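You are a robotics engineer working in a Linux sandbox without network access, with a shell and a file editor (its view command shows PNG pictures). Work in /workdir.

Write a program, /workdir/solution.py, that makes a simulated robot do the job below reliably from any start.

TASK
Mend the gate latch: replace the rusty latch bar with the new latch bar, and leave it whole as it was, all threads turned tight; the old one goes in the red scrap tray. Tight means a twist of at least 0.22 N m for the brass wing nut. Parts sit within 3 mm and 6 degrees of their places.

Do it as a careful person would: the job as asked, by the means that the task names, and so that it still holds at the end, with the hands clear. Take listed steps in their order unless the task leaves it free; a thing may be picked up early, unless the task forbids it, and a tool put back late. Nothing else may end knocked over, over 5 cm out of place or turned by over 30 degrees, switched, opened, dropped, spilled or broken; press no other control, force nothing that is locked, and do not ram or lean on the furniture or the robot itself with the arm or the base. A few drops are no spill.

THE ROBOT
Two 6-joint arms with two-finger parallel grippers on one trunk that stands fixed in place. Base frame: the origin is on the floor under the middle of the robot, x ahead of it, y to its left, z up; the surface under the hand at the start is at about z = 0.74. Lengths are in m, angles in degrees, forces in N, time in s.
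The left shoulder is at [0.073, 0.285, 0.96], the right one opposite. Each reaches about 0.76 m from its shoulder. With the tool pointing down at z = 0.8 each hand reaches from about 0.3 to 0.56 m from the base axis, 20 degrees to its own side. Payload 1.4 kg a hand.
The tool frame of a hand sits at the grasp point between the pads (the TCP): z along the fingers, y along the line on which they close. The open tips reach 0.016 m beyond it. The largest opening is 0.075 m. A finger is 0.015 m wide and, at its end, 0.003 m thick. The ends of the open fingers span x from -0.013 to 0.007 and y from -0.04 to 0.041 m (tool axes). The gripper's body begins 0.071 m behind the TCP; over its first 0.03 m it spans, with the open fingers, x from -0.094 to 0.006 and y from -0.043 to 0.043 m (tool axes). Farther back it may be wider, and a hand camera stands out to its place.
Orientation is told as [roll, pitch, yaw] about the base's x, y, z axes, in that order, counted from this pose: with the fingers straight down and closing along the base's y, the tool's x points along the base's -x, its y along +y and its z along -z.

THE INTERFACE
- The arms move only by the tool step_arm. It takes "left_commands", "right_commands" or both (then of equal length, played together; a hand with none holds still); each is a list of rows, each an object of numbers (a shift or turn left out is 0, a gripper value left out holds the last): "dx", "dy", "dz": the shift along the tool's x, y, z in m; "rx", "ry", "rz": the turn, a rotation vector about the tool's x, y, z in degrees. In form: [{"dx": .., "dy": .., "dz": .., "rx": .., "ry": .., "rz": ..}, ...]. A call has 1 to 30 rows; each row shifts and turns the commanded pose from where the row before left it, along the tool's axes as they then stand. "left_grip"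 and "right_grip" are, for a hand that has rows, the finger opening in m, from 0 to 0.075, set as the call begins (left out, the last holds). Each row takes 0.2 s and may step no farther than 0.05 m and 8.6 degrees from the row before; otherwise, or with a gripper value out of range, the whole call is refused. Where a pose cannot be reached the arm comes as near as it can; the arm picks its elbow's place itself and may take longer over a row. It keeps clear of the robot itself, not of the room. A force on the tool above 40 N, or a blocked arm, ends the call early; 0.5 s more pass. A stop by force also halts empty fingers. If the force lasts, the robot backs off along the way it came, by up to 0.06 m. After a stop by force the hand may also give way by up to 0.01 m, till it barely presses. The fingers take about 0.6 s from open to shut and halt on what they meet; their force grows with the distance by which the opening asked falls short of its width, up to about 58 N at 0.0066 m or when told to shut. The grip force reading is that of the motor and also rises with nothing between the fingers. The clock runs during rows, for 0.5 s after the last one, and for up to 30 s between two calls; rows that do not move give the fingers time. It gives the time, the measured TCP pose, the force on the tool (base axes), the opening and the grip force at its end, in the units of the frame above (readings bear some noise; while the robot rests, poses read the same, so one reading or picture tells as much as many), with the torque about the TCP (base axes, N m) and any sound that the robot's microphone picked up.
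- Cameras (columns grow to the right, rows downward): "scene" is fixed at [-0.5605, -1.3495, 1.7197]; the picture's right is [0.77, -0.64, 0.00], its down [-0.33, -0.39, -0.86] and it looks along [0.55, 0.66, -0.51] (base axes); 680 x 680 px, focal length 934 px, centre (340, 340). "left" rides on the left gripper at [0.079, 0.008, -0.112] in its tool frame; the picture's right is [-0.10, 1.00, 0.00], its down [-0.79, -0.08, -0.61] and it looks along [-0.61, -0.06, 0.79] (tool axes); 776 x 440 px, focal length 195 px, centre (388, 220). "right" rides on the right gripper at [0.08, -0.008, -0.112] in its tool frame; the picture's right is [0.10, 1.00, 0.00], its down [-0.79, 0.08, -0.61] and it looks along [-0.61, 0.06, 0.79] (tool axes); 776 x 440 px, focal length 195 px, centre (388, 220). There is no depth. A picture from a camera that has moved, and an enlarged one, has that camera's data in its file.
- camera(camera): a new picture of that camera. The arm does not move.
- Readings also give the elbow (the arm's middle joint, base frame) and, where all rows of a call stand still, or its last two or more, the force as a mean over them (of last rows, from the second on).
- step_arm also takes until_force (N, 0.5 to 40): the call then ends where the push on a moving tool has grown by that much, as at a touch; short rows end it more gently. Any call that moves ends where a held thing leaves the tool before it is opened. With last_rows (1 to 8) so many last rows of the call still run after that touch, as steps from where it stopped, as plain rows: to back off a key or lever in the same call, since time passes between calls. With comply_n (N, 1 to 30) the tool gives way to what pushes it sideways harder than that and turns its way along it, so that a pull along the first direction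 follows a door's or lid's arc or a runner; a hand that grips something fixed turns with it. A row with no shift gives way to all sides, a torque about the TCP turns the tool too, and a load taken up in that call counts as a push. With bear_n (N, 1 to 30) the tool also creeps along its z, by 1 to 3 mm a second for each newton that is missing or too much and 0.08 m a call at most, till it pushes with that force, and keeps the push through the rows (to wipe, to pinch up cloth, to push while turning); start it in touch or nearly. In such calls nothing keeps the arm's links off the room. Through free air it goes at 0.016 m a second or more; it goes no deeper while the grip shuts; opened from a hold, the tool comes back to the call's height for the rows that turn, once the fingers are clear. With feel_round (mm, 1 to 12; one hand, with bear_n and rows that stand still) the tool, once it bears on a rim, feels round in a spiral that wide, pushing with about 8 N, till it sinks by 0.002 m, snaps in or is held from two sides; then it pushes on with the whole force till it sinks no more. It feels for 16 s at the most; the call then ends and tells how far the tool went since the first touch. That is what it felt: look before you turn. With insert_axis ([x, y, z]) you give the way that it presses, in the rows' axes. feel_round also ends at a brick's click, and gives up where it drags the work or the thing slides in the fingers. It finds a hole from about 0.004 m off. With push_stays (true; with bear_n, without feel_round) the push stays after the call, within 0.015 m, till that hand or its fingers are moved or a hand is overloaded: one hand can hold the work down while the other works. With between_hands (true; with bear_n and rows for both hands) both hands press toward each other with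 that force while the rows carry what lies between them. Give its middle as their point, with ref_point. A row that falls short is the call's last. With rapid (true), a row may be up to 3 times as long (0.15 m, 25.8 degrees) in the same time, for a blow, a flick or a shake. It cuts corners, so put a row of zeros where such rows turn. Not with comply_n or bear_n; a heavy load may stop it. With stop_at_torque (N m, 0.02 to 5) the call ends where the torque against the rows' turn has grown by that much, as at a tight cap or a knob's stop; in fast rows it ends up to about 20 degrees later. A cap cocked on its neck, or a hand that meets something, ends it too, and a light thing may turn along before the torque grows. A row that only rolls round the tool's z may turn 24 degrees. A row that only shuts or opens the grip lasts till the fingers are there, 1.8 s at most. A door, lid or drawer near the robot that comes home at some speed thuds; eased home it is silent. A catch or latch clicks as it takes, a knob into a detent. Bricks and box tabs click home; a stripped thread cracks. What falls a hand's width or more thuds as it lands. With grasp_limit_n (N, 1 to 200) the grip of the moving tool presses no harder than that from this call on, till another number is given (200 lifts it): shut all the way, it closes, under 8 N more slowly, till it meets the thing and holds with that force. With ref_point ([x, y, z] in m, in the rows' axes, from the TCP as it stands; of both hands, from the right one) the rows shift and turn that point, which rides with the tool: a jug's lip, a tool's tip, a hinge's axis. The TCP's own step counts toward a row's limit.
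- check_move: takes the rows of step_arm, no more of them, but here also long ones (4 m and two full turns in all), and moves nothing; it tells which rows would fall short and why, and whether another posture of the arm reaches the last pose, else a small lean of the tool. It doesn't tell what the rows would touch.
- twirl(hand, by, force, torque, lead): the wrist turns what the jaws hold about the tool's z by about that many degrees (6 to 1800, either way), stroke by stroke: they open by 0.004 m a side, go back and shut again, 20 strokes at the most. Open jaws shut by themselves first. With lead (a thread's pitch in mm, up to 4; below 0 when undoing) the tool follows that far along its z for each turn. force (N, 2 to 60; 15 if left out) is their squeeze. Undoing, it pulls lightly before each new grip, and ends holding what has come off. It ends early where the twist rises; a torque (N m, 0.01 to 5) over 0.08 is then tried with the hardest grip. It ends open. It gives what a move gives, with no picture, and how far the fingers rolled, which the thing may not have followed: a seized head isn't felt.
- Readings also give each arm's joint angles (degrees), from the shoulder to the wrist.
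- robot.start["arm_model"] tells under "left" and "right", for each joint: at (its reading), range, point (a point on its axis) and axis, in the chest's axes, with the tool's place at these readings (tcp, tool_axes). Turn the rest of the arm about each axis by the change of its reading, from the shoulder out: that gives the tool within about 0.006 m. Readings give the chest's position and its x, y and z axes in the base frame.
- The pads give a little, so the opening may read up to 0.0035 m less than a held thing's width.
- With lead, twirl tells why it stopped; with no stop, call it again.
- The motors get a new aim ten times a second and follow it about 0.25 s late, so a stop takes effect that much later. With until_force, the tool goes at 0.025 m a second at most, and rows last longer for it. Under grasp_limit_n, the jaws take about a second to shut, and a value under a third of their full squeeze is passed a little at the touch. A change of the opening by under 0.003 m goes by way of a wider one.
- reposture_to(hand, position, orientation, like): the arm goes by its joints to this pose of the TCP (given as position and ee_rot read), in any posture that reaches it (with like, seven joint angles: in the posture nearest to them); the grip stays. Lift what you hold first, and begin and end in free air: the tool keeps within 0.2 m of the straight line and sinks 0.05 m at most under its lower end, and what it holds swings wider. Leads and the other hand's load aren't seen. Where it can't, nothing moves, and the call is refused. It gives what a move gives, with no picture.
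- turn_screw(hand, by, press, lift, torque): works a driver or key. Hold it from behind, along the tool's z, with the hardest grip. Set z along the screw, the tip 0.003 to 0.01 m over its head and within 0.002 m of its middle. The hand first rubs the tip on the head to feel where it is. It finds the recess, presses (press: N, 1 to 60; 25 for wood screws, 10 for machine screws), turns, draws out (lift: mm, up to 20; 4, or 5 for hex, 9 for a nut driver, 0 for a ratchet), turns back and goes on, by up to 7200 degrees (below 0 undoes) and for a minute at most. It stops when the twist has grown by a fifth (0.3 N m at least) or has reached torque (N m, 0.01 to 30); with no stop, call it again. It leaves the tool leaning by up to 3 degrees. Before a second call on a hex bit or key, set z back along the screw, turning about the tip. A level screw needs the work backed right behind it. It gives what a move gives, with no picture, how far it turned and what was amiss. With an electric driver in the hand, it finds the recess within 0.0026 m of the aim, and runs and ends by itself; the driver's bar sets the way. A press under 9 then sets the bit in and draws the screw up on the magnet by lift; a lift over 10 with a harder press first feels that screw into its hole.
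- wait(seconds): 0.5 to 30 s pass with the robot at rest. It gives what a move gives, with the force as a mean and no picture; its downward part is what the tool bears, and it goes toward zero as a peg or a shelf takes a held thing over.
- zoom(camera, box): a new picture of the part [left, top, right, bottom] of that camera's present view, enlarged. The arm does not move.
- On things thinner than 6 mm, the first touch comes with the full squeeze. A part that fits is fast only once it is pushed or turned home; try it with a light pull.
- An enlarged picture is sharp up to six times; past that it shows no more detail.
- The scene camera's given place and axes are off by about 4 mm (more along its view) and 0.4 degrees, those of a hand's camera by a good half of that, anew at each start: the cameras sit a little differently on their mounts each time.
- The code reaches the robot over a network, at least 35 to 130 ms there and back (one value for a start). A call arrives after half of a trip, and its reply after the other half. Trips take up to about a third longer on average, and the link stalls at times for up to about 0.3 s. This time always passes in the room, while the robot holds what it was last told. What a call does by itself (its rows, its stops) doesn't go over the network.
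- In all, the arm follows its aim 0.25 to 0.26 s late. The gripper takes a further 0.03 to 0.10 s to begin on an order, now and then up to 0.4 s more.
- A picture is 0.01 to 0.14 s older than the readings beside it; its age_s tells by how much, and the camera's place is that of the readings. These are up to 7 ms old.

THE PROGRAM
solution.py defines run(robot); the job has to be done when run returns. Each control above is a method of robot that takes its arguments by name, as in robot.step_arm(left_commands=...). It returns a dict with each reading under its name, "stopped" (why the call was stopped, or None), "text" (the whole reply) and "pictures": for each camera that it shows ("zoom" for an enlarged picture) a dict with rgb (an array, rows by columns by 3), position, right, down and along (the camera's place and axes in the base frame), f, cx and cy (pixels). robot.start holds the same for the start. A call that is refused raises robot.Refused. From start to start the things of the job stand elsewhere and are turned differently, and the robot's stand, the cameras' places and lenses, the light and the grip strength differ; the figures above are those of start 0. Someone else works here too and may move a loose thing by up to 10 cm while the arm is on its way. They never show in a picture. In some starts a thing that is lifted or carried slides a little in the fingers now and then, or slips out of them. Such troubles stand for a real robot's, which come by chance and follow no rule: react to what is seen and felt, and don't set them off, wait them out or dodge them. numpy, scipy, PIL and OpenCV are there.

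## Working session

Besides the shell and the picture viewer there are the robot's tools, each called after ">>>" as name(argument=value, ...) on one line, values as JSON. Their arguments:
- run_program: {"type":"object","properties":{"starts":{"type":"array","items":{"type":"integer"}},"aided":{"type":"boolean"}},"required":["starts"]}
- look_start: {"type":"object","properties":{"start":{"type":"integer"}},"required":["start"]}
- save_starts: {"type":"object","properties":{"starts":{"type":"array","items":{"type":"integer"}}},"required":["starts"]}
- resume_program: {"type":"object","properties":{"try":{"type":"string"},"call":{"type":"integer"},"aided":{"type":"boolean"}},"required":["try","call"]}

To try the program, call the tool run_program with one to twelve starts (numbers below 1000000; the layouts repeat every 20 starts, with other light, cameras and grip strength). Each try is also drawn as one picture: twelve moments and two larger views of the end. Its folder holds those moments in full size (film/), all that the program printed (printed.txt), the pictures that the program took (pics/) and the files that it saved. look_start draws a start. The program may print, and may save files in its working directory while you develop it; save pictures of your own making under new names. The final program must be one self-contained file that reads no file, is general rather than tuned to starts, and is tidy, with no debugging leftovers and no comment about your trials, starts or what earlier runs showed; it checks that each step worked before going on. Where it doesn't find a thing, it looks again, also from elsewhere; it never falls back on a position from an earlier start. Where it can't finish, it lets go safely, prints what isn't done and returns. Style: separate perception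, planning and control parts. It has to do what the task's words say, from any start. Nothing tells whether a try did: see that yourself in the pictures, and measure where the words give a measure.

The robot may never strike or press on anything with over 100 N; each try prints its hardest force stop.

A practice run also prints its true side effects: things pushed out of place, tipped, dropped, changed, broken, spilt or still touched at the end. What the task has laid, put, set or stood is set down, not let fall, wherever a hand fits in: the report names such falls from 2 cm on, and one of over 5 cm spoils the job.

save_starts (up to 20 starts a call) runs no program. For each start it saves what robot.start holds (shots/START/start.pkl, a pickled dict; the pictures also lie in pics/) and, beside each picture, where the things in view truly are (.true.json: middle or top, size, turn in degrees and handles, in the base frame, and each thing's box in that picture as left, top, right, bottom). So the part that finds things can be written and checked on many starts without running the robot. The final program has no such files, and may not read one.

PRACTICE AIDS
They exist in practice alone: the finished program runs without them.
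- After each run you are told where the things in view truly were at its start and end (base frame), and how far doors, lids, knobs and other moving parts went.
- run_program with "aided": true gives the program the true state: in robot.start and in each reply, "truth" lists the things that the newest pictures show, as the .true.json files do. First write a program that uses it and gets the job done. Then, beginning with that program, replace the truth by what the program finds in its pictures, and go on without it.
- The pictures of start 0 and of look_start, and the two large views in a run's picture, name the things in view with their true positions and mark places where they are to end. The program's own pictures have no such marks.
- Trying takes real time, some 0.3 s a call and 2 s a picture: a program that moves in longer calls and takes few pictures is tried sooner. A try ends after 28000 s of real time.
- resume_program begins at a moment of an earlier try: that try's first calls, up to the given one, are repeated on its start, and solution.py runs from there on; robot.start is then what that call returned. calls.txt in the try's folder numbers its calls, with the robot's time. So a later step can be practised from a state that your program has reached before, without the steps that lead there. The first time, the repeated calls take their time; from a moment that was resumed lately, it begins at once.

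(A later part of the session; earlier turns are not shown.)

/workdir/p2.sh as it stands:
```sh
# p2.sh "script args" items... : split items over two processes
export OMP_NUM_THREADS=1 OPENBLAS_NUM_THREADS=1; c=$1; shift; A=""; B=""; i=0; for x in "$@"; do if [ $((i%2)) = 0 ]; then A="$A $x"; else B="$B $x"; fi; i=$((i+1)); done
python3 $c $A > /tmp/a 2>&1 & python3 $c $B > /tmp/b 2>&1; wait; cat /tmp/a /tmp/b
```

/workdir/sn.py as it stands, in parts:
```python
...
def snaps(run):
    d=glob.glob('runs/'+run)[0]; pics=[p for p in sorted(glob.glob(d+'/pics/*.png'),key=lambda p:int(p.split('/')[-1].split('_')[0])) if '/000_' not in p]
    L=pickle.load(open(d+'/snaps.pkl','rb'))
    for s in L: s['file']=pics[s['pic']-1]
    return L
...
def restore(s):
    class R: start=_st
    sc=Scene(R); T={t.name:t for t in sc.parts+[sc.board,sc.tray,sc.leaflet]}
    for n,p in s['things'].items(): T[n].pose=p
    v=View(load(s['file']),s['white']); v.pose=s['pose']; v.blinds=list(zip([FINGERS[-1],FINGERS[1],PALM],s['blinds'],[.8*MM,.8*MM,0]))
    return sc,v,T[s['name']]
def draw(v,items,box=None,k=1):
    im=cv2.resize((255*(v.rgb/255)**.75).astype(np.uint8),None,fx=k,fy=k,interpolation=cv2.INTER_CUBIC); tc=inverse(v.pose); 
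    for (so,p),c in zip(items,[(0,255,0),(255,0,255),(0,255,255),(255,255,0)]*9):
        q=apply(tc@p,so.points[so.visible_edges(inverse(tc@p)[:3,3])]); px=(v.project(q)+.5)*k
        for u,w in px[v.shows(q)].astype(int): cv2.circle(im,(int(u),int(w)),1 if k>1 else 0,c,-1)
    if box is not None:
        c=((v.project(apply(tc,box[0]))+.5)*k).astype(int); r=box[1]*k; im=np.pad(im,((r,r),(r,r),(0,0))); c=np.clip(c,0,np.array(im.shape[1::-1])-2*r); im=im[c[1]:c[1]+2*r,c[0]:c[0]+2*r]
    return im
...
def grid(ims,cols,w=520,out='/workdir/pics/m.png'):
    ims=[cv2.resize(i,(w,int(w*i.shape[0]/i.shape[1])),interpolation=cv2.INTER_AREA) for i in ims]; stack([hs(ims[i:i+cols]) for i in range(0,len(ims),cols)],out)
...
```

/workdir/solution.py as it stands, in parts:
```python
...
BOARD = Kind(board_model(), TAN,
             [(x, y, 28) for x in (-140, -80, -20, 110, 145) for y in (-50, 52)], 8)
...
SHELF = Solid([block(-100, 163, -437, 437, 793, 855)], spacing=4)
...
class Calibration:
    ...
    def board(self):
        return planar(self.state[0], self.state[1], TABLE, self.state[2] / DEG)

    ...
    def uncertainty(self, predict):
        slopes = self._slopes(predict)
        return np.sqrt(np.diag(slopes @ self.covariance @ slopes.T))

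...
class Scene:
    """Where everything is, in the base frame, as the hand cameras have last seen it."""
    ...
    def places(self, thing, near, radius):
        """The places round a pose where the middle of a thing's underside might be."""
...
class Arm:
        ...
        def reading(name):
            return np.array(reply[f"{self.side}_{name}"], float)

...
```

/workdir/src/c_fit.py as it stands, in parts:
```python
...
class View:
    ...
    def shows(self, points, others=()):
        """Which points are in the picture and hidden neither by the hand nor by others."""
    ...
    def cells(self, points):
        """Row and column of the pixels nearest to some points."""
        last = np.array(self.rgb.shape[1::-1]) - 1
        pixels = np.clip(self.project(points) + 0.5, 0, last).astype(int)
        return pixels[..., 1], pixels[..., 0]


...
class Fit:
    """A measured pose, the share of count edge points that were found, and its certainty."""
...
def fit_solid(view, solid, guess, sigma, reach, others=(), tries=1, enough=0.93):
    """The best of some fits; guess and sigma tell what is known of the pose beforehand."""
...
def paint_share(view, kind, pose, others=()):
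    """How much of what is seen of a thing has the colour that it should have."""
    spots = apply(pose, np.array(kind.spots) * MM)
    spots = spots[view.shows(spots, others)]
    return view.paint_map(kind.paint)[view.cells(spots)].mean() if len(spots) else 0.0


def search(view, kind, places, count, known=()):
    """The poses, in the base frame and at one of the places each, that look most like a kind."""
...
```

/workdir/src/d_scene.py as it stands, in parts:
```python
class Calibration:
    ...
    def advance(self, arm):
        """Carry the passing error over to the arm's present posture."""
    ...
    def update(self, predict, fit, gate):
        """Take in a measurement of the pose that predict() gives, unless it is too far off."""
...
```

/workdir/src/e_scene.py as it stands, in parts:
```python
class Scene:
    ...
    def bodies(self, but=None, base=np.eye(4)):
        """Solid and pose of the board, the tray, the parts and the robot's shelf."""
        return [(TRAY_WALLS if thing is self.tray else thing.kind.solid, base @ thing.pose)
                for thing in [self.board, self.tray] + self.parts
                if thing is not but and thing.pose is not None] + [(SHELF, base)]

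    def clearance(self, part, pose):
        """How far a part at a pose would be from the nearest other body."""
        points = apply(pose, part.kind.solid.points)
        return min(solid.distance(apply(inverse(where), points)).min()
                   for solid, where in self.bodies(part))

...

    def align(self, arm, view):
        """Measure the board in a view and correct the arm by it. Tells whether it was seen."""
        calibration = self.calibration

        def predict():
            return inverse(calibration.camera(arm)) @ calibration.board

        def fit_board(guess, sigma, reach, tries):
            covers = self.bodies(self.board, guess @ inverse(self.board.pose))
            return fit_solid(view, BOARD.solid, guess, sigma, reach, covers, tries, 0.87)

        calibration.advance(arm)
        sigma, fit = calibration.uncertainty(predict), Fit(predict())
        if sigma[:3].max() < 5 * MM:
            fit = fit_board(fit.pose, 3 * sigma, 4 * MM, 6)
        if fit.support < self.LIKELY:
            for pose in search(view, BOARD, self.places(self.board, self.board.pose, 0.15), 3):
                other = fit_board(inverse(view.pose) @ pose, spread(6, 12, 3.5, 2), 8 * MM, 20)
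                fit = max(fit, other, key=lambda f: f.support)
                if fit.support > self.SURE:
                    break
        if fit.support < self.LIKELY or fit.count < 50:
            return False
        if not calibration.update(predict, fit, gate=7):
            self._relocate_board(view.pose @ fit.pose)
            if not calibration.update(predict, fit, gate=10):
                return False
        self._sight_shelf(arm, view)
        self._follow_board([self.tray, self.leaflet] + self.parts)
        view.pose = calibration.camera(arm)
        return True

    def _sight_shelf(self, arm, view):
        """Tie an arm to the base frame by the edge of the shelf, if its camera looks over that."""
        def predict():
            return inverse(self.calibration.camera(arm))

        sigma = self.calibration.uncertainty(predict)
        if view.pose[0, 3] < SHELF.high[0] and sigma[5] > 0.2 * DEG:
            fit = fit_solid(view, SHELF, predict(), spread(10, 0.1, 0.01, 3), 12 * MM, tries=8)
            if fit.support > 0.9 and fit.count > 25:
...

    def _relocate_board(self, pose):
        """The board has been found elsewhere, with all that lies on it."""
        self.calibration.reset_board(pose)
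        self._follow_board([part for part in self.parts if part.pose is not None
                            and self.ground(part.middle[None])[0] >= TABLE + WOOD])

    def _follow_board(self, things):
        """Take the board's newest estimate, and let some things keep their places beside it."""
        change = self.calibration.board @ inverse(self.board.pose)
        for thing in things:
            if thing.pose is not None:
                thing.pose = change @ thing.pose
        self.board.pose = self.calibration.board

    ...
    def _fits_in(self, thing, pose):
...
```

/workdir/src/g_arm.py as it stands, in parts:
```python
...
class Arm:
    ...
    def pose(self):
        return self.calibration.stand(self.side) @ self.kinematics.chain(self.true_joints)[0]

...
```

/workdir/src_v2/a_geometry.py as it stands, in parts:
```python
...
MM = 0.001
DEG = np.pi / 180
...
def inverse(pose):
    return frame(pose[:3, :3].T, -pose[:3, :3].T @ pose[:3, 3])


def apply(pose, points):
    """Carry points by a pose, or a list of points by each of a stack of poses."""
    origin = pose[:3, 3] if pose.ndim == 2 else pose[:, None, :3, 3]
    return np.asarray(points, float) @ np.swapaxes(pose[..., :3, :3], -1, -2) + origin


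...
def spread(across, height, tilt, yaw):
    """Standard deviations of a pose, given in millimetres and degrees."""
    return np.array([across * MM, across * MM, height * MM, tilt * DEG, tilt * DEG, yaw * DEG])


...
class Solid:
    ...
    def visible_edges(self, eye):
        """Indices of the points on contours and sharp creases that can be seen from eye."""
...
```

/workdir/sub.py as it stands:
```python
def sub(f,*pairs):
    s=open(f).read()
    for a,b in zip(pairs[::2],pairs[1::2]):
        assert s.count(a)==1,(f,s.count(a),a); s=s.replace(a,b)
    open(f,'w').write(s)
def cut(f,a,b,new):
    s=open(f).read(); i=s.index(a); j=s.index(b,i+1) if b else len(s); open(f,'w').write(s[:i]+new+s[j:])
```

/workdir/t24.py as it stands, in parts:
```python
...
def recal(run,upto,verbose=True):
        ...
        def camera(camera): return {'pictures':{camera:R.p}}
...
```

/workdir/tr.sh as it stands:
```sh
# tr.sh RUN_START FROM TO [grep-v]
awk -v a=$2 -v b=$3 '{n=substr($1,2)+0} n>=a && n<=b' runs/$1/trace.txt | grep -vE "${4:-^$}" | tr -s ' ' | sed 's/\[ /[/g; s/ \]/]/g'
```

```bash
cd /workdir; sh tr.sh 010_start23 425 456 "align" | cut -c1-150; echo; sh tr.sh 010_start39 340 440 "align|arm " | cut -c1-150
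```

```text
[425 618s] arm r 13 at [387.9 27.6 844.9 1. -7.9 -25.2] off [-1.6 2.8 2.2 0.7 -0.2 -0.2] o21.4 F [1.7 0.7 -3.7] T0.03
[426 618s] measure new bar True [(0.92, 210)] [-2.7 -2.9 38.1 0.5 -0.1] err[3.1 6.7 -0.4] yaw1.4 tilt0
[427 619s] arm r 3 at [388.5 28.8 836.8 0.9 -7.9 -25.1] off [-1. 4.1 2.2 0.6 -0.2 -0.1] o21.4 F [2.9 2.3 -3.4] T0.04
[428 619s] measure new bar True [(0.91, 210)] [-4.3 -1.7 31.7 0.6 -0.1] err[2.6 7.1 -0.] yaw1.4 tilt1
[429 620s] arm r 1 at [388.5 26.4 835.1 0.6 -7.8 -24.8] off [-1. 1.7 0.9 0.4 0. 0.1] o21.4 F [-1.5 -0.2 -3.8] T-0.04
[430 621s] arm r 1 at [388.5 25.3 834.3 0. -7.8 -24.8] off [-1.1 0.7 0.2 -0.1 0.2 0.] o21.4 F [1.1 1.7 -4.9] T-0.05
[431 622s] arm r 1 at [391.4 25.7 833.4 0.7 -8. -24.9] off [1.8 1. -0.7 0.4 -0.2 0.] o21.4 F [2.6 2.9 -3.8] T-0.01
[432 623s] arm r 1 at [389.4 23.4 832.7 -0.1 -7.9 -24.9] off [-0.2 -1.2 -1.5 -0.3 0.2 -0.] o21.4 F [1.6 0.7 -4.2] T0.02
[433 623s] arm r 1 at [389.1 23.8 833. 0. -7.9 -24.9] off [-0.4 -0.9 -1.1 -0.2 0.1 -0.] o21.4 F [3.4 1.7 -6.] T0.03
[434 625s] arm r 5 at [391.3 26.6 830. 0.9 -8.2 -25.] off [1.8 1.9 2.4 0.5 -0.5 0.] o21.4 F [0.5 1.2 -1.3] T0.01
[435 625s] measure new bar True [(0.91, 210)] [-1.8 2.5 25. 0.7 -0.1] err[3.1 6.9 0.3] yaw1.4 tilt1
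[436 627s] arm r 4 at [389.8 26.3 833.4 0.5 -8.1 -25.] off [0.2 1.6 -1.3 0.3 -0.2 -0.1] o21.4 F [-0.3 -0.4 -4.2] T0.03
[437 627s] measure new bar True [(0.91, 210)] [-1.8 -0.2 27.3 0.3 -0.1] err[2.7 6.4 0.2] yaw1.4 tilt0
[438 628s] arm r 1 at [388.9 25.6 833.1 0.2 -8. -24.8] off [-0.6 0.9 -1. 0.1 0.1 0.1] o21.4 F [-1.9 -0.6 -5.3] T-0.01
[439 628s] arm r 1 at [389.8 26.1 835.3 0.3 -8. -24.7] off [0.2 1.4 1.2 0.2 0. 0.2] o21.4 F [1.9 1.1 -4.6] T-0.05
[440 629s] arm r 1 at [390.5 26.4 834.3 0.6 -8.1 -24.9] off [0.9 1.7 0.2 0.4 -0.2 0.] o21.4 F [1.9 2.8 -4.7] T0.03
[441 630s] arm r 1 at [389.2 24.4 833.9 0. -8.1 -24.8] off [-0.4 -0.3 -0.3 -0.1 0.1 -0.] o21.4 F [1.4 2.1 -3.7] T-0.02
[442 631s] arm r 1 at [389.7 25.1 834.1 0.2 -8.1 -24.8] off [0.1 0.3 -0. 0. -0. 0.] o21.4 F [1.2 0.4 -3.4] T-0.03
[443 632s] arm r 5 at [390.5 25.8 830.2 0.6 -8.3 -24.8] off [0.9 1.1 2.6 0.3 -0.4 0.1] o21.4 F [-0.4 -1.7 -2.5] T0.01
[444 632s] measure new bar True [(0.92, 210)] [-1.6 0.4 25. 0.5 0.1] err[2.5 7. -0.3] yaw0.7 tilt0
[445 634s] arm r 4 at [390.1 24.7 833.1 0.3 -7.9 -24.8] off [0.7 0.9 -1.6 0.2 0. 0.] o21.4 F [-2. -0.4 -3.8] T-0.01
[446 634s] measure new bar True [(0.92, 210)] [-0.5 -0.5 26.9 0.2 0.1] err[2.6 7.1 0.1] yaw0.6 tilt0
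[447 635s] arm r 1 at [389.4 24.7 832.7 0.2 -8. -24.7] off [-0. 0.9 -1.4 0.1 0. 0.1] o21.4 F [3. 3.6 -5.7] T0.00
[448 636s] arm r 1 at [388.1 23.4 833.1 -0.2 -7.8 -24.7] off [-1.3 -0.4 -1.1 -0.2 0.4 0.1] o21.4 F [0.4 0.5 -5.4] T-0.03
[449 636s] arm r 1 at [388.5 23.7 833.4 -0.1 -7.9 -25.] off [-0.9 -0. -0.7 -0.1 0.3 -0.2] o21.4 F [0.4 1.9 -4.8] T-0.01
[450 637s] arm r 1 at [389.7 24.3 833.3 0.4 -8.1 -24.7] off [0.3 0.5 -0.8 0.2 -0.1 0.1] o21.4 F [-1.9 -1.5 -4.6] T0.00
[451 638s] arm r 1 at [389.4 24.2 833.2 0.2 -8. -25.] off [-0. 0.4 -0.9 0.1 0. -0.1] o21.4 F [-1.4 -1.4 -4.6] T0.01
[452 640s] arm r 5 at [390.3 25.2 830.4 0.5 -8.1 -24.9] off [0.9 1.4 2.8 0.3 -0.2 -0.1] o21.4 F [-0.7 0.1 -3.6] T0.01
[453 640s] measure new bar True [(0.9, 210)] [-0.9 0.6 24.4 0.3 -0.1] err[3.3 6.4 0.3] yaw1.5 tilt0
[454 642s] arm r 7 at [388.7 24.9 823.1 0.5 -7.8 -24.7] off [-0.9 0.3 15.4 0.4 0. 0.2] o21.4 F [-0.3 -1.4 1.7] T0.02
[455 642s] measure new bar False [(0.36, 200)] [-0.3 -1.3 17.5 0.4 0.2] err[3.9 7.1 0.3] yaw3.7 tilt7
[455 642s] measure new bar False [(0.35, 198)] [-0.3 -1.3 17.5 0.4 0.2] err[3.9 7.1 0.3] yaw3.7 tilt7
[455 642s] measure new bar False [(0.36, 199)] [-0.3 -1.3 17.5 0.4 0.2] err[3.9 7.1 0.3] yaw3.7 tilt7
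[455 642s] TROUBLE the new bar has shifted in the fingers
[455 642s] -- recover
[455 642s] -- press_down right 
[456 644s] arm r 2 at [388.7 24.2 811.1 -0. -7.6 -24.8] off [-0.8 -0.4 6.3 0. 0.5 0.] o21.4 F [-0.8 -0.6 -0.4] T0.05
[456 644s] -- let_go right

[340 513s] measure rusty bar True [(0.97, 206)] [-160.1 -76.7 -21.4 1.9 78.8] err[-3.7 3.8 -1.5] yaw1.1 tilt2
[340 513s] -- press_down left 
[341 514s] -- let_go left
[345 517s] measure rusty bar True [(0.97, 215)] [-161. -73.3 -34.2 0.8 78.5] err[-3.7 4.2 -1.3] yaw0.9 tilt0
[345 517s] == fit new bar
[345 517s] -- grab new bar 
[345 517s] transfer right [-0.4 -0.2 65.5] [0. -0. -2.7] c0.8
[348 524s] measure new bar True [(0.88, 219)] [385.8 -182.8 -37.2 0.8 67.6] err[6.4 -0.9 -0.1] yaw0.9 tilt0
[350 525s] measure new bar True [(0.9, 217)] [385.4 -182.8 -37.2 0.9 67.7] err[6.4 -0.2 -0.2] yaw1.0 tilt0
[351 526s] -- lift right
[353 528s] measure new bar True [(0.91, 206)] [384.4 -184. -23.8 1.1 67.7] err[6. 0.6 -0.1] yaw1.1 tilt0
[353 528s] -- thread_on right 
[355 534s] measure new bar True [(0.9, 207)] [-3.9 1.7 36.5 1.6 -1.1] err[1.9 1.2 0.4] yaw1.3 tilt2
[357 536s] measure new bar True [(0.92, 207)] [0.6 -1. 25.8 0.3 -0.2] err[1.7 1.9 -0.4] yaw1.2 tilt0
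[361 539s] measure new bar True [(0.9, 207)] [-1. 0.9 24.8 0.4 0.] err[2.5 1.8 -0.3] yaw1.4 tilt0
[363 541s] measure new bar True [(0.93, 207)] [-2. 2.7 28.5 0.5 0.] err[2.1 2.2 0.6] yaw1.4 tilt1
[370 546s] measure new bar True [(0.9, 207)] [-1.3 1.5 25. 0.5 -0.1] err[1.9 1.2 -0.4] yaw1.3 tilt0
[372 548s] measure new bar True [(0.92, 207)] [1.8 -1.1 26.2 0.3 0.2] err[2.7 1.9 -0.2] yaw1.5 tilt0
[379 554s] measure new bar True [(0.93, 207)] [0.3 2.1 24.9 0.3 -0.1] err[1.9 1.9 -0.1] yaw1.3 tilt0
[381 555s] measure new bar True [(0.91, 207)] [0.6 0.7 27.3 0. 0.3] err[2.3 1.5 -0.1] yaw0.6 tilt0
[384 558s] measure new bar True [(0.94, 207)] [-0.9 2. 24.9 0.1 -0.] err[1.8 2.1 0.1] yaw1.3 tilt0
[386 559s] measure new bar True [(0.92, 207)] [-0.3 0.2 25.5 0.3 0.1] err[2.5 1.3 0.4] yaw1.5 tilt0
[391 563s] measure new bar True [(0.92, 206)] [-1.5 1.3 25. 0.4 -0.1] err[2.7 1.4 0.] yaw1.3 tilt0
[393 565s] measure new bar True [(0.92, 207)] [0.1 -0.8 27.3 0.1 -0.1] err[2.1 1.4 -0.3] yaw1.2 tilt0
[395 567s] measure new bar True [(0.91, 207)] [-0.7 1.6 25.1 0.3 -0.2] err[2.1 1.7 0.3] yaw1.2 tilt0
[397 568s] measure new bar True [(0.9, 207)] [1.3 2.7 29.1 0.4 -0.1] err[2.7 2. -0.5] yaw1.3 tilt0
[404 574s] measure new bar True [(0.91, 207)] [2.8 -0. 24.9 0.1 -0.1] err[2.4 2.1 -0.5] yaw1.3 tilt0
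[406 576s] measure new bar True [(0.9, 207)] [-0.3 3.4 31.2 0.4 0.] err[2.3 1.8 -0.4] yaw1.4 tilt0
[413 581s] measure new bar True [(0.92, 207)] [-0.7 2.8 25. 0.3 0.] err[2.6 2.1 0.1] yaw1.4 tilt0
[415 583s] measure new bar True [(0.94, 207)] [-0.9 1.6 27.1 0.1 0.] err[2.6 2.1 -0.6] yaw1.4 tilt0
[422 588s] measure new bar True [(0.93, 206)] [-1.5 1.7 25. 0.2 -0.] err[2.3 1.6 0.3] yaw1.4 tilt0
[424 590s] measure new bar True [(0.93, 206)] [-1.6 0.5 25.4 0.3 -0.] err[2.2 1.5 0.1] yaw1.4 tilt0
[431 596s] measure new bar True [(0.92, 206)] [-2.7 1.2 25.6 0.5 -0.] err[2.6 1.6 -0.4] yaw1.3 tilt0
[433 597s] measure new bar True [(0.92, 207)] [0.4 2.5 26.4 0.2 -0.3] err[2.1 1.8 -0.4] yaw1.1 tilt0
[439 602s] measure new bar True [(0.93, 207)] [0.1 -0. 25.1 0.5 -0.] err[2. 1.6 0.1] yaw1.3 tilt1
[439 602s] TROUBLE the new bar does not go onto its stud
[439 602s] -- recover
[439 602s] -- press_down right 
[440 603s] -- let_go right
```

```bash
cd /workdir; cat > t30.py <<'E'
import re,glob,sys
import numpy as np
def nums(s): return [float(x) for x in re.findall(r'-?\d+\.?\d*',s)]
for d in sorted(glob.glob('runs/'+sys.argv[1]+'*')):
    L=open(d+'/trace.txt').read().split('\n'); on=False; out=[]; prev=''; tight=[]
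    for i,l in enumerate(L):
        if '==' in l: step=l.split('== ')[1]
        if '-- thread_on' in l: on=True; out.append('\n   '+step[:14]+':'); continue
        if '--' in l or '==' in l or 'comes_off' in l: on=False
        if '  arm ' in l: prev=l
        if on and 'measure' in l and re.search(r'arm . 5 ',prev):
            p=nums(l.split(')]')[1])[:3]; off=nums(prev.split('off')[1])[:3]; out.append(f'({p[0]} {p[1]} {p[2]} lag{off[2]})')
    if out: print(d[-7:],' '.join(out))
E
python3 t30.py 010; sh tr.sh 010_start39 434 452 "align" | cut -c1-150
```

```text
start22 
   fit new bar: (-0.6 -0.2 22.0 lag0.1) 
   fit rosette: (-0.7 -0.1 13.6 lag0.4) 
   fit strap: (0.5 -1.1 12.0 lag-0.1) 
   fasten pivot w: (0.1 0.2 7.9 lag1.8) 
   fasten near wi: (-0.3 -0.1 7.2 lag2.7) 
   fasten far win: (0.2 0.2 7.7 lag3.0)
start23 
   fit new bar: (-1.8 2.5 25.0 lag2.4) (-1.6 0.4 25.0 lag2.6) (-0.9 0.6 24.4 lag2.8) 
   fit rosette: (0.7 -0.8 14.7 lag1.0) (0.3 -1.1 1.1 lag-0.4) 
   fit strap: (-0.7 0.5 12.8 lag0.2) 
   fasten pivot w: (-0.5 -0.0 6.7 lag1.5) 
   fasten near wi: (0.0 -0.1 8.0 lag3.5) 
   fasten far win: (-1.7 0.6 10.1 lag5.8) (0.6 0.7 8.7 lag4.1)
start25 
   fit new bar: (-0.8 0.2 23.7 lag1.9) 
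   fit rosette: (-0.8 -0.6 14.7 lag0.5) (-0.4 -0.1 2.1 lag0.9) 
   fit strap: (0.8 0.1 12.1 lag-0.3) 
   fasten pivot w: (-0.3 0.0 7.3 lag2.1) 
   fasten near wi: (-0.2 0.1 7.6 lag3.1) 
   fasten far win: (-0.4 -0.2 7.2 lag2.6)
start27 
   fit new bar: (0.6 -0.4 20.6 lag-0.4) 
   fit rosette: (0.3 0.5 15.9 lag1.9) 
   fit strap: (0.4 -0.9 12.3 lag-0.2) 
   fasten pivot w: (-0.5 -0.2 6.7 lag1.0) 
   fasten near wi: (-0.1 -0.2 7.7 lag3.5) 
   fasten far win: (0.2 -0.1 8.0 lag3.3)
start28 
   fit new bar: (-0.3 0.1 21.8 lag0.2) 
   fit rosette: (-0.0 -0.3 13.5 lag-0.1) (-0.2 0.0 0.3 lag-0.9) 
   fit strap: (0.3 -0.4 12.7 lag0.2) 
   fasten pivot w: (0.4 0.1 7.7 lag2.0) 
   fasten near wi: (0.0 -0.1 7.8 lag3.3) 
   fasten far win: (-0.1 -0.1 7.4 lag3.1)
start34 
   fit new bar: (-0.4 0.0 22.1 lag0.6) 
   fit rosette: (-0.8 -0.5 12.3 lag-1.0) 
   fit strap: (0.5 -0.3 12.8 lag0.2) 
   fasten pivot w: (-0.0 0.1 7.6 lag2.3) 
   fasten near wi: (-0.1 -0.1 7.7 lag3.5) 
   fasten far win: (-0.2 0.0 7.7 lag3.1)
start35 
   fit new bar: (-0.2 0.2 22.8 lag0.9) 
   fit rosette: (-0.9 0.1 14.3 lag0.7) (-0.3 1.7 -0.1 lag-0.2) 
   fit strap: (-1.1 1.5 17.6 lag4.6) (0.3 -0.5 11.8 lag-0.5) 
   fasten pivot w: (-0.1 0.1 7.2 lag1.7) 
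   fasten near wi: (-0.3 -0.4 7.2 lag2.9) 
   fasten far win: (-0.3 0.1 7.4 lag3.1)
start39 
   fit new bar: (-1.0 0.9 24.8 lag2.7) (-1.3 1.5 25.0 lag2.4) (0.3 2.1 24.9 lag2.9) (-0.9 2.0 24.9 lag3.0) (-1.5 1.3 25.0 lag2.6) (-0.7 1.6 25.1 lag3.5) (2.8 -0.0 24.9 lag3.5) (-0.7 2.8 25.0 lag3.4) (-1.5 1.7 25.0 lag3.0) (-2.7 1.2 25.6 lag3.6) (0.1 -0.0 25.1 lag2.7) 
   fit rosette: (0.9 0.0 14.8 lag1.6) 
   fit strap: (-0.1 -0.1 10.1 lag0.8) 
   fasten pivot w: (0.3 0.3 7.8 lag2.3) 
   fasten near wi: (-0.2 -0.1 7.4 lag2.8) 
   fasten far win: (0.2 0.0 8.0 lag3.5)
[434 598s] arm r 1 at [345.7 -20.5 832.7 -0.3 -2.3 -1.] off [0.6 -0.2 -1.3 -0.1 0.2 -0.1] o21.5 F [5.8 4.3 -3.8] T0.04
[435 599s] arm r 1 at [344.8 -21.2 833.9 -0.1 -2.4 -0.9] off [-0.4 -0.9 -0. 0.1 0.1 -0.] o21.5 F [-2.4 -1.1 -4.7] T0.03
[436 600s] arm r 1 at [345. -20.1 835.5 -0.2 -2.5 -0.8] off [-0.1 0.3 1.5 -0. -0.1 0.1] o21.5 F [-1.7 -2.4 -4.6] T0.05
[437 601s] arm r 1 at [345. -20.2 834.4 -0.1 -2.6 -0.9] off [-0.1 0.1 0.4 0.1 -0.1 0.] o21.5 F [-1.2 -2. -3.7] T0.00
[438 602s] arm r 5 at [346. -19.6 830.2 0.2 -2.8 -0.8] off [0.9 0.7 2.7 0.3 -0.4 0.1] o21.5 F [-1.3 -0.2 -2.8] T-0.05
[439 602s] measure new bar True [(0.93, 207)] [0.1 -0. 25.1 0.5 -0.] err[2. 1.6 0.1] yaw1.3 tilt1
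[439 602s] TROUBLE the new bar does not go onto its stud
[439 602s] -- recover
[439 602s] -- press_down right 
[440 603s] arm r 2 at [346.1 -19.9 828.6 0.3 -2.9 -0.9] off [1. 0.5 4.1 0.5 -0.5 -0.] o21.5 F [-0.4 0.2 -2.6] T-0.01
[440 603s] -- let_go right
[441 604s] arm r 1 at [346.5 -20.8 826.2 0.2 -3.2 -1.] off [0.4 -0.9 -2.3 -0.1 -0.3 -0.] o21.5 F [2.5 2.3 -3.8] T0.02
[442 605s] arm r 1 at [345.9 -21.3 826. 0.1 -3.1 -1.] off [-0.2 -1.4 -2.5 -0.2 -0.2 -0.1] o33.3 F [0.8 0.9 -1.5] T0.03
[443 607s] arm r 4 at [346.7 -20.7 860.4 0. -3. -1.] off [0.6 -0.9 -0.2 -0.3 -0. -0.] o33.3 F [-0.3 0.1 -1.9] T0.02
[443 607s] == find new bar
[444 608s] arm r 4 at [352.4 -34.8 902.4 -0.2 -0.7 -0.] off [0.6 -0.4 2.4 -0.2 -0.7 -0.] o74.9 F [-1.6 -0.5 -2.1] T-0.03
[445 608s] seek new bar 0.91 [(0.91, 186), (0.91, 186), (0.91, 186)] [0.5 0.3 0. 1.3 0.3] err[3.3 1.1 -2.1] yaw1.6 tilt0
[445 608s] == fit new bar
[445 608s] -- grab new bar 
[445 608s] transfer right [1.3 0.4 12.6] [0. -0. 12.4] c0.0
[446 612s] arm r 4 at [350.6 -20.2 838.8 0.9 0.2 12.5] off [2. 0.6 3. -0.3 -0.2 -0.1] o37.0 F [0.2 0.3 1.2] T-0.02
[447 612s] measure new bar True [(0.88, 195)] [0.6 0.4 -0. 0. -0.2] err[2.4 1.3 0.4] yaw1.2 tilt0
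[448 614s] arm r 4 at [348.7 -20.1 809.3 0.2 -0.2 12.4] off [0.9 0.3 3.4 0.2 -0.2 0.2] o37.0 F [1. -0.1 0.8] T0.04
[449 614s] measure new bar True [(0.93, 189)] [0.6 0.4 -0.1 0.1 -0.2] err[2.5 1.3 0.4] yaw1.2 tilt0
[450 615s] arm r 1 at [348.9 -19.9 807.9 0.1 -0.2 12.5] off [1.1 0.5 2. 0.1 -0.1 0.2] o37.0 F [-0.8 0.2 -0.1] T0.03
[451 616s] arm r 1 at [347.4 -20.7 806.1 0.1 -0.1 12.3] off [-0.4 -0.4 0.2 0.1 -0. 0.] o37.0 F [1.9 1.6 0.1] T0.06
[452 617s] arm r 1 at [347.3 -20.6 805.9 0.1 -0.1 12.] off [-0.5 -0.3 0.1 0.1 -0. -0.2] o21.5 F [0.2 0.2 1.7] T0.00
```

```bash
cd /workdir; cat > t31.py <<'E'
from sn import *
def why(r,n):
    L=snaps(r); s=[s for s in L if s['n']<=n][-1]; sc,v,th=restore(s); kind=th.kind; tc=inverse(v.pose)
    others=sc.bodies(th,tc); sigma=s['args'][0] if s['args'] and s['tag']=='measure' else spread(3,1.5,1.5,4)
    fit=fit_solid(v,kind.solid,tc@th.pose,sigma,3.5*MM,others,8); whole=len(kind.solid.visible_edges(inverse(fit.pose)[:3,3]))
    spots=apply(fit.pose,np.array(kind.spots)*MM); spots=spots[v.shows(spots,others)]
    logs=np.log((cv2.GaussianBlur(v.rgb,(0,0),1.2)+8)/(v.white+8))[v.cells(spots)]
    print(r,n,th.name,round(fit.support,2),fit.count,whole,'paint',round(paint_share(v,kind,fit.pose,others),2),sc._fits_in(th,v.pose@fit.pose),round(sc.clearance(th,v.pose@fit.pose)*1e3,1),v.white)
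    print(np.c_[-np.diff(logs,axis=1)*100,logs.mean(1)].T)
for r,n in [('010_start23',956),('010_start23',971),('010_start35',737),('010_start25',430),('010_start23',492)]: why(r,n)
E
python3 t31.py; sh tr.sh 010_start25 426 431 | cut -c1-150; tail -8 runs/010_start34/trace.txt | cut -c1-170;  sh tr.sh 010_start35 315 345 "arm " | cut -c1-170
```

```text
010_start23 956 rosette 0.79 106 170 paint 0.0 True -1.2 [202. 193. 176.]
[[10.5  7.2 13.6 12.1]
 [25.4 11.3 34.7 41. ]
 [-2.  -1.6 -1.7 -1.7]]
010_start23 971 strap 0.77 117 180 paint 0.15 True -0.8 [186. 178. 163.]
[[-1.   6.4]
 [-0.8  8.8]
 [-1.8 -2. ]]
010_start35 737 strap 0.69 111 180 paint 0.67 True -0.8 [233. 218. 189.]
[[-1.8 -1.3 11.3]
 [-6.1 -7.3 20.7]
 [-1.  -1.2 -2.6]]
010_start25 430 rosette 0.95 159 159 paint 0.12 True 0.7 [199. 189. 167.]
[[ 2.7  1.6  0.5  0.2 -0.1  1.2  0.2 -0.1]
 [ 2.7  2.7  0.3 -0.3  0.2 -1.3  0.1  2.5]
 [-1.8 -1.7 -1.4 -1.7 -1.8 -1.6 -1.6 -1.6]]
010_start23 492 rosette 0.85 77 156 paint 0.07 True 11.1 [186. 178. 163.]
[[-1.9 -1.6  1.2  1.2  0.4 -2.3 -1.6]
 [ 0.2  3.4  1.1  1.3  1.3  0.3 -0.5]
 [-1.4 -1.4 -1.3 -1.6 -1.6 -1.3 -1.2]]
[426 588s] align right True ['0.83/507/True'] [271.7 -156.8 740. 0. -116.1] err[6.7 -0.8 0.] yaw-0.1 tilt0
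[426 588s] measure new bar True [(0.85, 192)] [-0.4 0.8 0.1 0.2 0.2] err[6.2 -1. 0.5] yaw0.1 tilt0
[426 588s] == fit rosette
[426 588s] -- grab rosette 
[426 588s] transfer right [0.1 -7.7 -48.7] [0. -8. -48.6] c0.4
[427 590s] arm r 5 at [257.5 -63.6 818.2 0.2 -7.4 -48.6] off [-1.1 1.9 0. 0.3 0.1 0.2] o47.4 F [0. -0.6 2.] T0.00
[428 590s] align right True ['0.82/313/True'] [271.7 -156.8 740. 0. -116.1] err[6.7 -0.8 0.] yaw-0.1 tilt0
[428 590s] measure rosette True [(0.93, 164)] [50.2 -48.9 -17.1 0.7 -0.3] err[6.7 -1. -0.1] yaw-0.5 tilt0
[429 592s] arm r 5 at [257.4 -64.9 785.8 -0.6 -8.4 -48.9] off [-1.3 0.6 -0.1 0. 0.3 -0.] o47.4 F [-0.2 -0.2 0.6] T0.03
[430 592s] align right True ['0.90/199/True'] [271.6 -156.7 740. 0. -116.1] err[6.6 -0.7 0.] yaw-0.1 tilt0
[430 592s] measure rosette False [(0.0, 159)] [50.2 -48.9 -17.1 0.7 -0.3] err[6.7 -1. -0.1] yaw-0.5 tilt0
[430 592s] TROUBLE the rosette is not between the fingers
[430 592s] -- recover
[430 592s] -- let_go right
[431 593s] arm r 1 at [256.4 -65.9 785.1 -0.8 -8.4 -48.8] off [-1.2 -0.5 -0.4 -0.1 0.1 0.1] o47.4 F [-1.1 -1.2 0.7] T0.04
[721 1110s]    arm r 6 at [384.  -45.3 865.7   0.4   0.1   0.3] off [-2.6  1.9  0.7  0.4  0.1  0.3] o74.5 F [-4.1 -2.  -0.7] T0.02
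[722 1110s]   align right True ['0.92/270/True'] [ 387.3 -172.4  740.     0.   -89.6] err[ 3.3 13.6  0. ] yaw2.4 tilt0
[722 1110s]   measure rosette True [(0.81, 132)] [ 0.8  1.3 -1.1  2.1 -1.3] err[-0.4 13.9 -1.1] yaw1.1 tilt0
[722 1110s] == inspect strap
[723 1113s]    arm r 8 at [ 389.  -228.   865.3    0.1   -0.1   -0.5] off [ 0.4 -0.2  0.3  0.1 -0.1 -0.5] o74.5 F [1.8 0.5 0.7] T-0.02
[724 1113s]   align right True ['0.99/310/True'] [ 387.3 -172.5  740.     0.   -89.6] err[ 3.3 13.5  0. ] yaw2.4 tilt0
[724 1113s]   measure strap True [(0.85, 80)] [ 0.2  3.8 -5.6  4.1 -0.3] err[ 8.3 13.3 -5.6] yaw2.2 tilt0
[725 1116s]    arm r 12 at [ 237.9 -520.6  949.7   -0.3    0.1  -45. ] off [-2.1 -0.6 -0.3 -0.2  0.3 -0. ] o74.5 F [-1.5  2.2 -0.5] T0.01
[318 506s] align left True ['0.87/273/True'] [269.2 -152. 740. 0. -106.5] err[-2.8 3. 0.] yaw0.5 tilt0
[318 506s] measure rosette True [(0.97, 141)] [116.5 -45.8 -17. 2. -0.6] err[-3.2 2.2 -0.] yaw0.9 tilt0
[318 506s] == scrap rusty bar
[320 509s] seek scrap tray 0.97 [(0.97, 119), (0.97, 119), (0.97, 119)] [287.5 121.2 736.1 0.5 -179.] err[-2.4 6.1 -4.4] yaw1.0 tilt0
[320 509s] -- grab rusty bar 
[320 509s] transfer left [0. -0. 13.5] [-0.1 0.5 -59.] c3.8
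[322 513s] align left True ['0.83/465/True'] [269.3 -152.1 740. 0. -106.5] err[-2.7 2.9 0.] yaw0.5 tilt0
[322 513s] measure rusty bar True [(0.97, 182)] [-0.1 0.1 -0. 0.1 0.] err[-2.7 2.5 0.4] yaw0.5 tilt0
[324 515s] align left True ['0.87/419/True'] [269.3 -152.1 740. 0. -106.6] err[-2.7 2.9 0.] yaw0.4 tilt0
[324 515s] measure rusty bar True [(0.95, 170)] [-0.2 0.1 -0.1 0.2 0.1] err[-2.6 2.6 0.3] yaw0.5 tilt0
[328 519s] -- lift left
[331 521s] align left True ['0.88/403/True'] [269.4 -152.2 740. 0. -106.6] err[-2.6 2.8 0.] yaw0.4 tilt0
[331 521s] measure rusty bar True [(0.97, 187)] [-2.2 -2.1 34.6 0.7 0.1] err[-2. 2.9 -0.] yaw0.5 tilt1
[331 521s] -- bring left 
[331 521s] transfer left [0.8 0.3 13.4] [-0.1 0.7 -59.2] c3.6
[333 528s] measure rusty bar True [(0.97, 187)] [-181.2 59.7 6. 2.6 -71.5] err[-7.5 4. -0.7] yaw0.9 tilt3
[334 528s] seek scrap tray 0.83 [(0.84, 186), (0.84, 184), (0.83, 196)] [298.1 109.9 691.1 2.8 -179.4] err[8.4 -4.4 -49.4] yaw0.6 tilt0
[334 528s] -- bring left 
[334 528s] transfer None
[334 528s] TROUBLE there is no room to put the rusty bar down
[334 528s] -- recover
[334 528s] -- put left 
[334 528s] -- bring left 
[334 528s] transfer None
[334 528s] TROUBLE there is no room to put the rusty bar down
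[334 528s] -- press_down left 
```

```bash
cd /workdir; cat > t32.py <<'E'
import re,glob,sys
def nums(s): return [float(x) for x in re.findall(r'-?\d+\.?\d*',s)]
for d in sorted(glob.glob('runs/'+sys.argv[1]+'*')):
    L=open(d+'/trace.txt').read().split('\n'); step=''
    for i,l in enumerate(L):
        if '==' in l: step=l.split('== ')[1]; H=[]; T=[]
        if not step.startswith('fasten'): continue
        if 'measure' in l: H.append(nums(l.split(')]')[1])[2]); T.append('|')
        if '  arm ' in l: T.append(l.split()[-1][1:].replace('0.','.')); o=l.split(' o')[-1].split()[0]
        if '-- let_go' in l:
            m=[x for x in L[i:i+9] if 'measure' in x]
            print(d[-2:],step[7:11],H[-4:],'end',nums(m[0].split(')]')[1])[2] if m else '',' '.join(T[-9:]),o)
E
python3 t32.py 010
```

```text
22 pivo [2.5, 1.8, 1.0, 0.6] end 0.1 .08 .14 .05 -.04 | -.06 .28 .39 .59 34.7
22 near [2.2, 1.2, 0.8, 0.3] end 0.0 .11 .12 .05 -.07 | -.03 -.05 .22 .51 34.4
22 far  [1.8, 1.4, 0.8, 0.3] end 0.7 .08 .11 .03 -.04 | .02 .34 .39 .52 34.7
23 pivo [0.2, 0.3, -0.5, -0.1] end -0.3 .13 .14 .02 -.06 | .01 .27 .40 .51 34.6
23 near [2.9, 2.0, 1.4, 1.2] end 0.6 -.03 .03 .03 .00 | .01 -.08 -.59 .55 15.2
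23 near [2.0, 1.4, 1.2, 0.6] end  | .01 -.08 -.59 .55 -.01 -.01 -.01 | 46.2
23 far  [1.9, 1.3, 0.9, 0.1] end 0.5 .03 -.01 | .04 .00 -.03 .11 .34 .46 34.6
25 pivo [1.6, 1.2, 0.5, 0.2] end -0.4 .07 .16 .02 -.06 | .04 .30 .35 .52 34.6
25 near [1.2, 1.3, 0.7, 0.9] end 0.7 .07 .11 .04 -.03 | .00 .28 .43 .52 34.6
25 far  [1.4, 1.0, 0.7, -0.0] end -0.1 .12 .05 -.02 | -.01 -.04 .26 .41 .51 34.6
27 pivo [1.8, 1.0, 0.4, -0.0] end -0.3 .10 .05 .15 .04 -.01 | -.03 .26 .50 34.6
27 near [1.9, 1.4, 0.7, 0.4] end -0.0 .11 .17 .01 -.01 | -.10 .20 .46 .55 34.6
27 far  [2.5, 1.8, 1.2, 0.6] end -0.0 -.04 | .03 .08 .09 .09 .05 .25 .52 34.6
28 pivo [2.5, 1.8, 1.3, 0.7] end -0.1 .05 .16 .02 -.02 | -.05 .28 .41 .48 34.6
28 near [2.3, 1.6, 1.0, 0.6] end 0.2 .14 .08 .02 | -.04 -.03 .28 .39 .53 34.6
28 far  [2.1, 1.2, 0.7, 0.1] end 0.0 .09 .11 .05 -.03 | -.05 .26 .38 .58 34.6
34 pivo [2.6, 1.8, 1.1, 0.7] end -0.2 .12 .03 -.04 | -.02 .20 .46 .46 .58 34.7
34 near [2.0, 1.1, 1.0, 0.4] end -0.3 .11 .08 .07 .06 -.04 | .00 .21 .50 34.3
34 far  [1.7, 1.2, 0.6, 0.1] end 0.4 .05 .10 .07 .02 -.01 | .00 .17 .51 34.7
35 pivo [3.1, 2.1, 1.7, 0.9] end -0.0 -.06 | -.06 .12 .03 -.02 | -.01 .80 34.4
35 near [2.0, 1.4, 0.9, 0.1] end -0.1 .07 .14 .01 -.01 | -.10 .36 .37 .56 34.4
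35 far  [1.5, 1.1, 0.7, -0.1] end 0.2 .10 .11 .05 -.02 | .00 .31 .44 .51 34.7
39 pivo [2.4, 1.6, 1.3, 0.8] end 0.4 .04 -.05 | -.04 .01 -.04 .30 .40 .47 34.7
39 near [2.2, 1.3, 1.0, 0.3] end -0.1 .05 .12 .04 -.05 | -.06 -.03 .23 .55 34.3
39 far  [2.2, 1.9, 1.3, 0.5] end 0.5 .07 .11 .15 .04 -.07 | .00 .17 .66 34.7
```

```bash
cd /workdir
cat > t33.py <<'E'
from t24 import *
import solution as S
ims=[]
A=Scene.align
def al(sc,a,v):
    before=v.pose.copy(); r=A(sc,a,v)
    if not r:
        c=sc.calibration; print('sigma',c.uncertainty(lambda:inverse(c.camera(a))@c.board)*[1e3,1e3,1e3,57,57,57])
        P=search(v,BOARD,sc.places(sc.board,sc.board.pose,.15),3)
        ims.append(draw(v,[(BOARD.solid,sc.board.pose),(SHELF,np.eye(4))]+[(BOARD.solid,p) for p in P[:1]]))
    return r
Scene.align=al
for r in sys.argv[2:]: recal(r,int(sys.argv[1]))
if ims: grid(ims,2,800)
E
python3 t33.py 20 010_start34 010_start32
```

```text
sigma [17.6 16.6 12.   2.7  2.9  4.3]
010_start34 [ 0.7 -1.  -0.3] 1 F 3 1 2 1 2 2 1
      [-0.3  0.4  0.3  5.5 -1.   0.9] [ 0.2 -0.1  0.  -2.1  0.6  3.5]
sigma [17.9 20.  10.5  2.5  3.   4.3]
sigma [17.9 18.4 10.4  2.5  3.   3.4]
010_start32 [-0.4  0.6  0.2] 1 F 2 F
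      [ 0. -0. -0.  0. -0. -0.] [ 0.   0.5  0.4  1.6 -1.1  2.5]
```

View /workdir/pics/m.png

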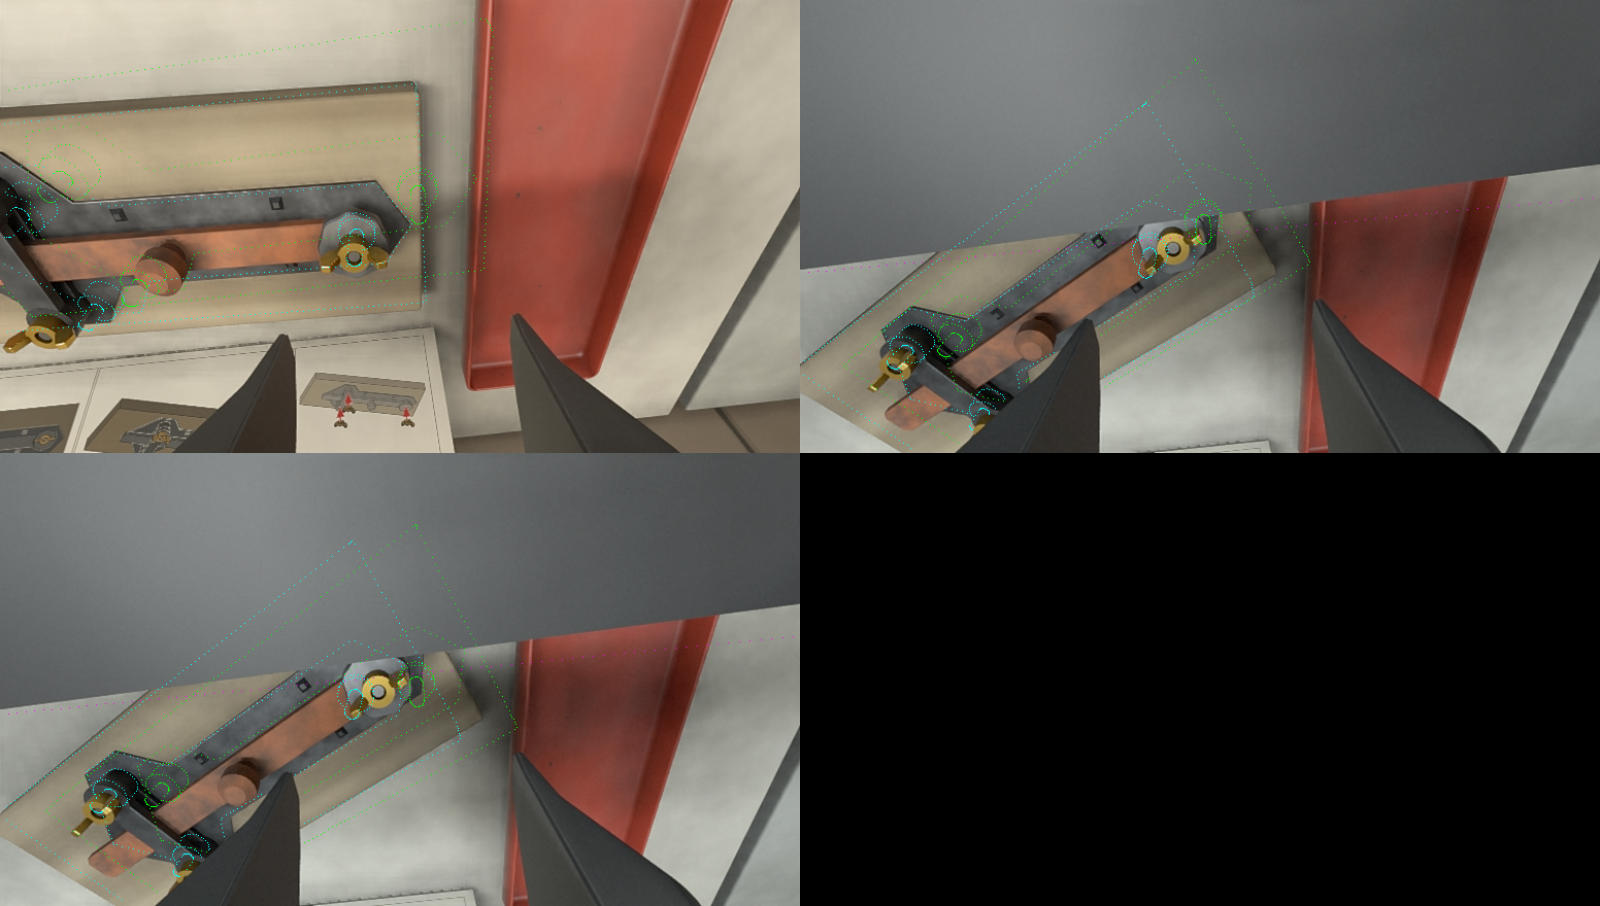

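```bash
cd /workdir; python3 - <<'E'
from sub import *
cut('src/e_scene.py','    def align(self, arm, view):','    def _relocate_board','''    def align(self, arm, view):
        """Measure the board in a view and correct the arm by it. Tells whether it was seen."""
        calibration = self.calibration

        def predict():
            return inverse(calibration.camera(arm)) @ calibration.board

        calibration.advance(arm)
        sigma, fit = calibration.uncertainty(predict), Fit(predict())
        if sigma[:3].max() < 5 * MM:
            fit = self._fit_board(view, fit.pose, 3 * sigma, 4 * MM, 6)
        if fit.support < self.LIKELY:
            fit = self._seek_board(view)
        if fit.support < self.LIKELY or fit.count < 50:
            return False
        if not calibration.update(predict, fit, gate=7):
            self._relocate_board(view.pose @ fit.pose)
            if not calibration.update(predict, fit, gate=10):
                return False
        self._sight_shelf(arm, view)
        self._follow_board([self.tray, self.leaflet] + self.parts)
        view.pose = calibration.camera(arm)
        return True

    def _fit_board(self, view, guess, sigma, reach, tries):
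        covers = self.bodies(self.board, guess @ inverse(self.board.pose))
        return fit_solid(view, BOARD.solid, guess, sigma, reach, covers, tries, 0.87)

    def _seek_board(self, view):
        """The best fit of the board in a view whose own place is known only roughly."""
        best = Fit(None)
        for pose in search(view, BOARD, self.places(self.board, self.board.pose, 0.15), 3):
            fit = Fit(inverse(view.pose) @ pose)
            for scale in (1.0, 0.6, 0.3):
                fit = self._fit_board(view, fit.pose, scale * spread(8, 12, 4, 2), 8 * MM, 15)
                best = max(best, fit, key=lambda each: each.support)
            if best.support > self.SURE:
                break
        return best

    def _sight_shelf(self, arm, view):
        """Tie an arm to the base frame by the edge of the shelf, if its camera looks over that."""
        def predict():
            return inverse(self.calibration.camera(arm))

        sigma = self.calibration.uncertainty(predict)
        if view.pose[0, 3] < SHELF.high[0] and sigma[5] > 0.2 * DEG:
            fit = fit_solid(view, SHELF, predict(), spread(10, 0.1, 0.01, 3), 12 * MM, tries=8)
            if fit.support > 0.9 and fit.count > 25:
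                fit.information /= 100
                self.calibration.update(predict, fit, gate=5)

''')
E
sh mk.sh; time sh p2.sh "t24.py 30" $(ls runs|grep -E '^0(10|09)')
```

```text
Traceback (most recent call last):
  File "/workdir/t24.py", line 30, in <module>
    for s in sys.argv[2:]: recal(s,int(sys.argv[1]))
                           ~~~~~^^^^^^^^^^^^^^^^^^^^
  File "/workdir/t24.py", line 5, in recal
    d='runs/'+run; st=pickle.load(open(d+'/start.pkl','rb')); log=pickle.load(open(d+'/log.pkl','rb')); B=trueboard(int(run.split('start')[1]))
                                  ~~~~^^^^^^^^^^^^^^^^^^^^^
FileNotFoundError: [Errno 2] No such file or directory: 'runs/009_start0/start.pkl'
Traceback (most recent call last):
  File "/workdir/t24.py", line 30, in <module>
    for s in sys.argv[2:]: recal(s,int(sys.argv[1]))
                           ~~~~~^^^^^^^^^^^^^^^^^^^^
  File "/workdir/t24.py", line 5, in recal
    d='runs/'+run; st=pickle.load(open(d+'/start.pkl','rb')); log=pickle.load(open(d+'/log.pkl','rb')); B=trueboard(int(run.split('start')[1]))
                                  ~~~~^^^^^^^^^^^^^^^^^^^^^
FileNotFoundError: [Errno 2] No such file or directory: 'runs/009_start1/start.pkl'
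real	0m0.563s
user	0m1.021s
sys	0m0.080s
```

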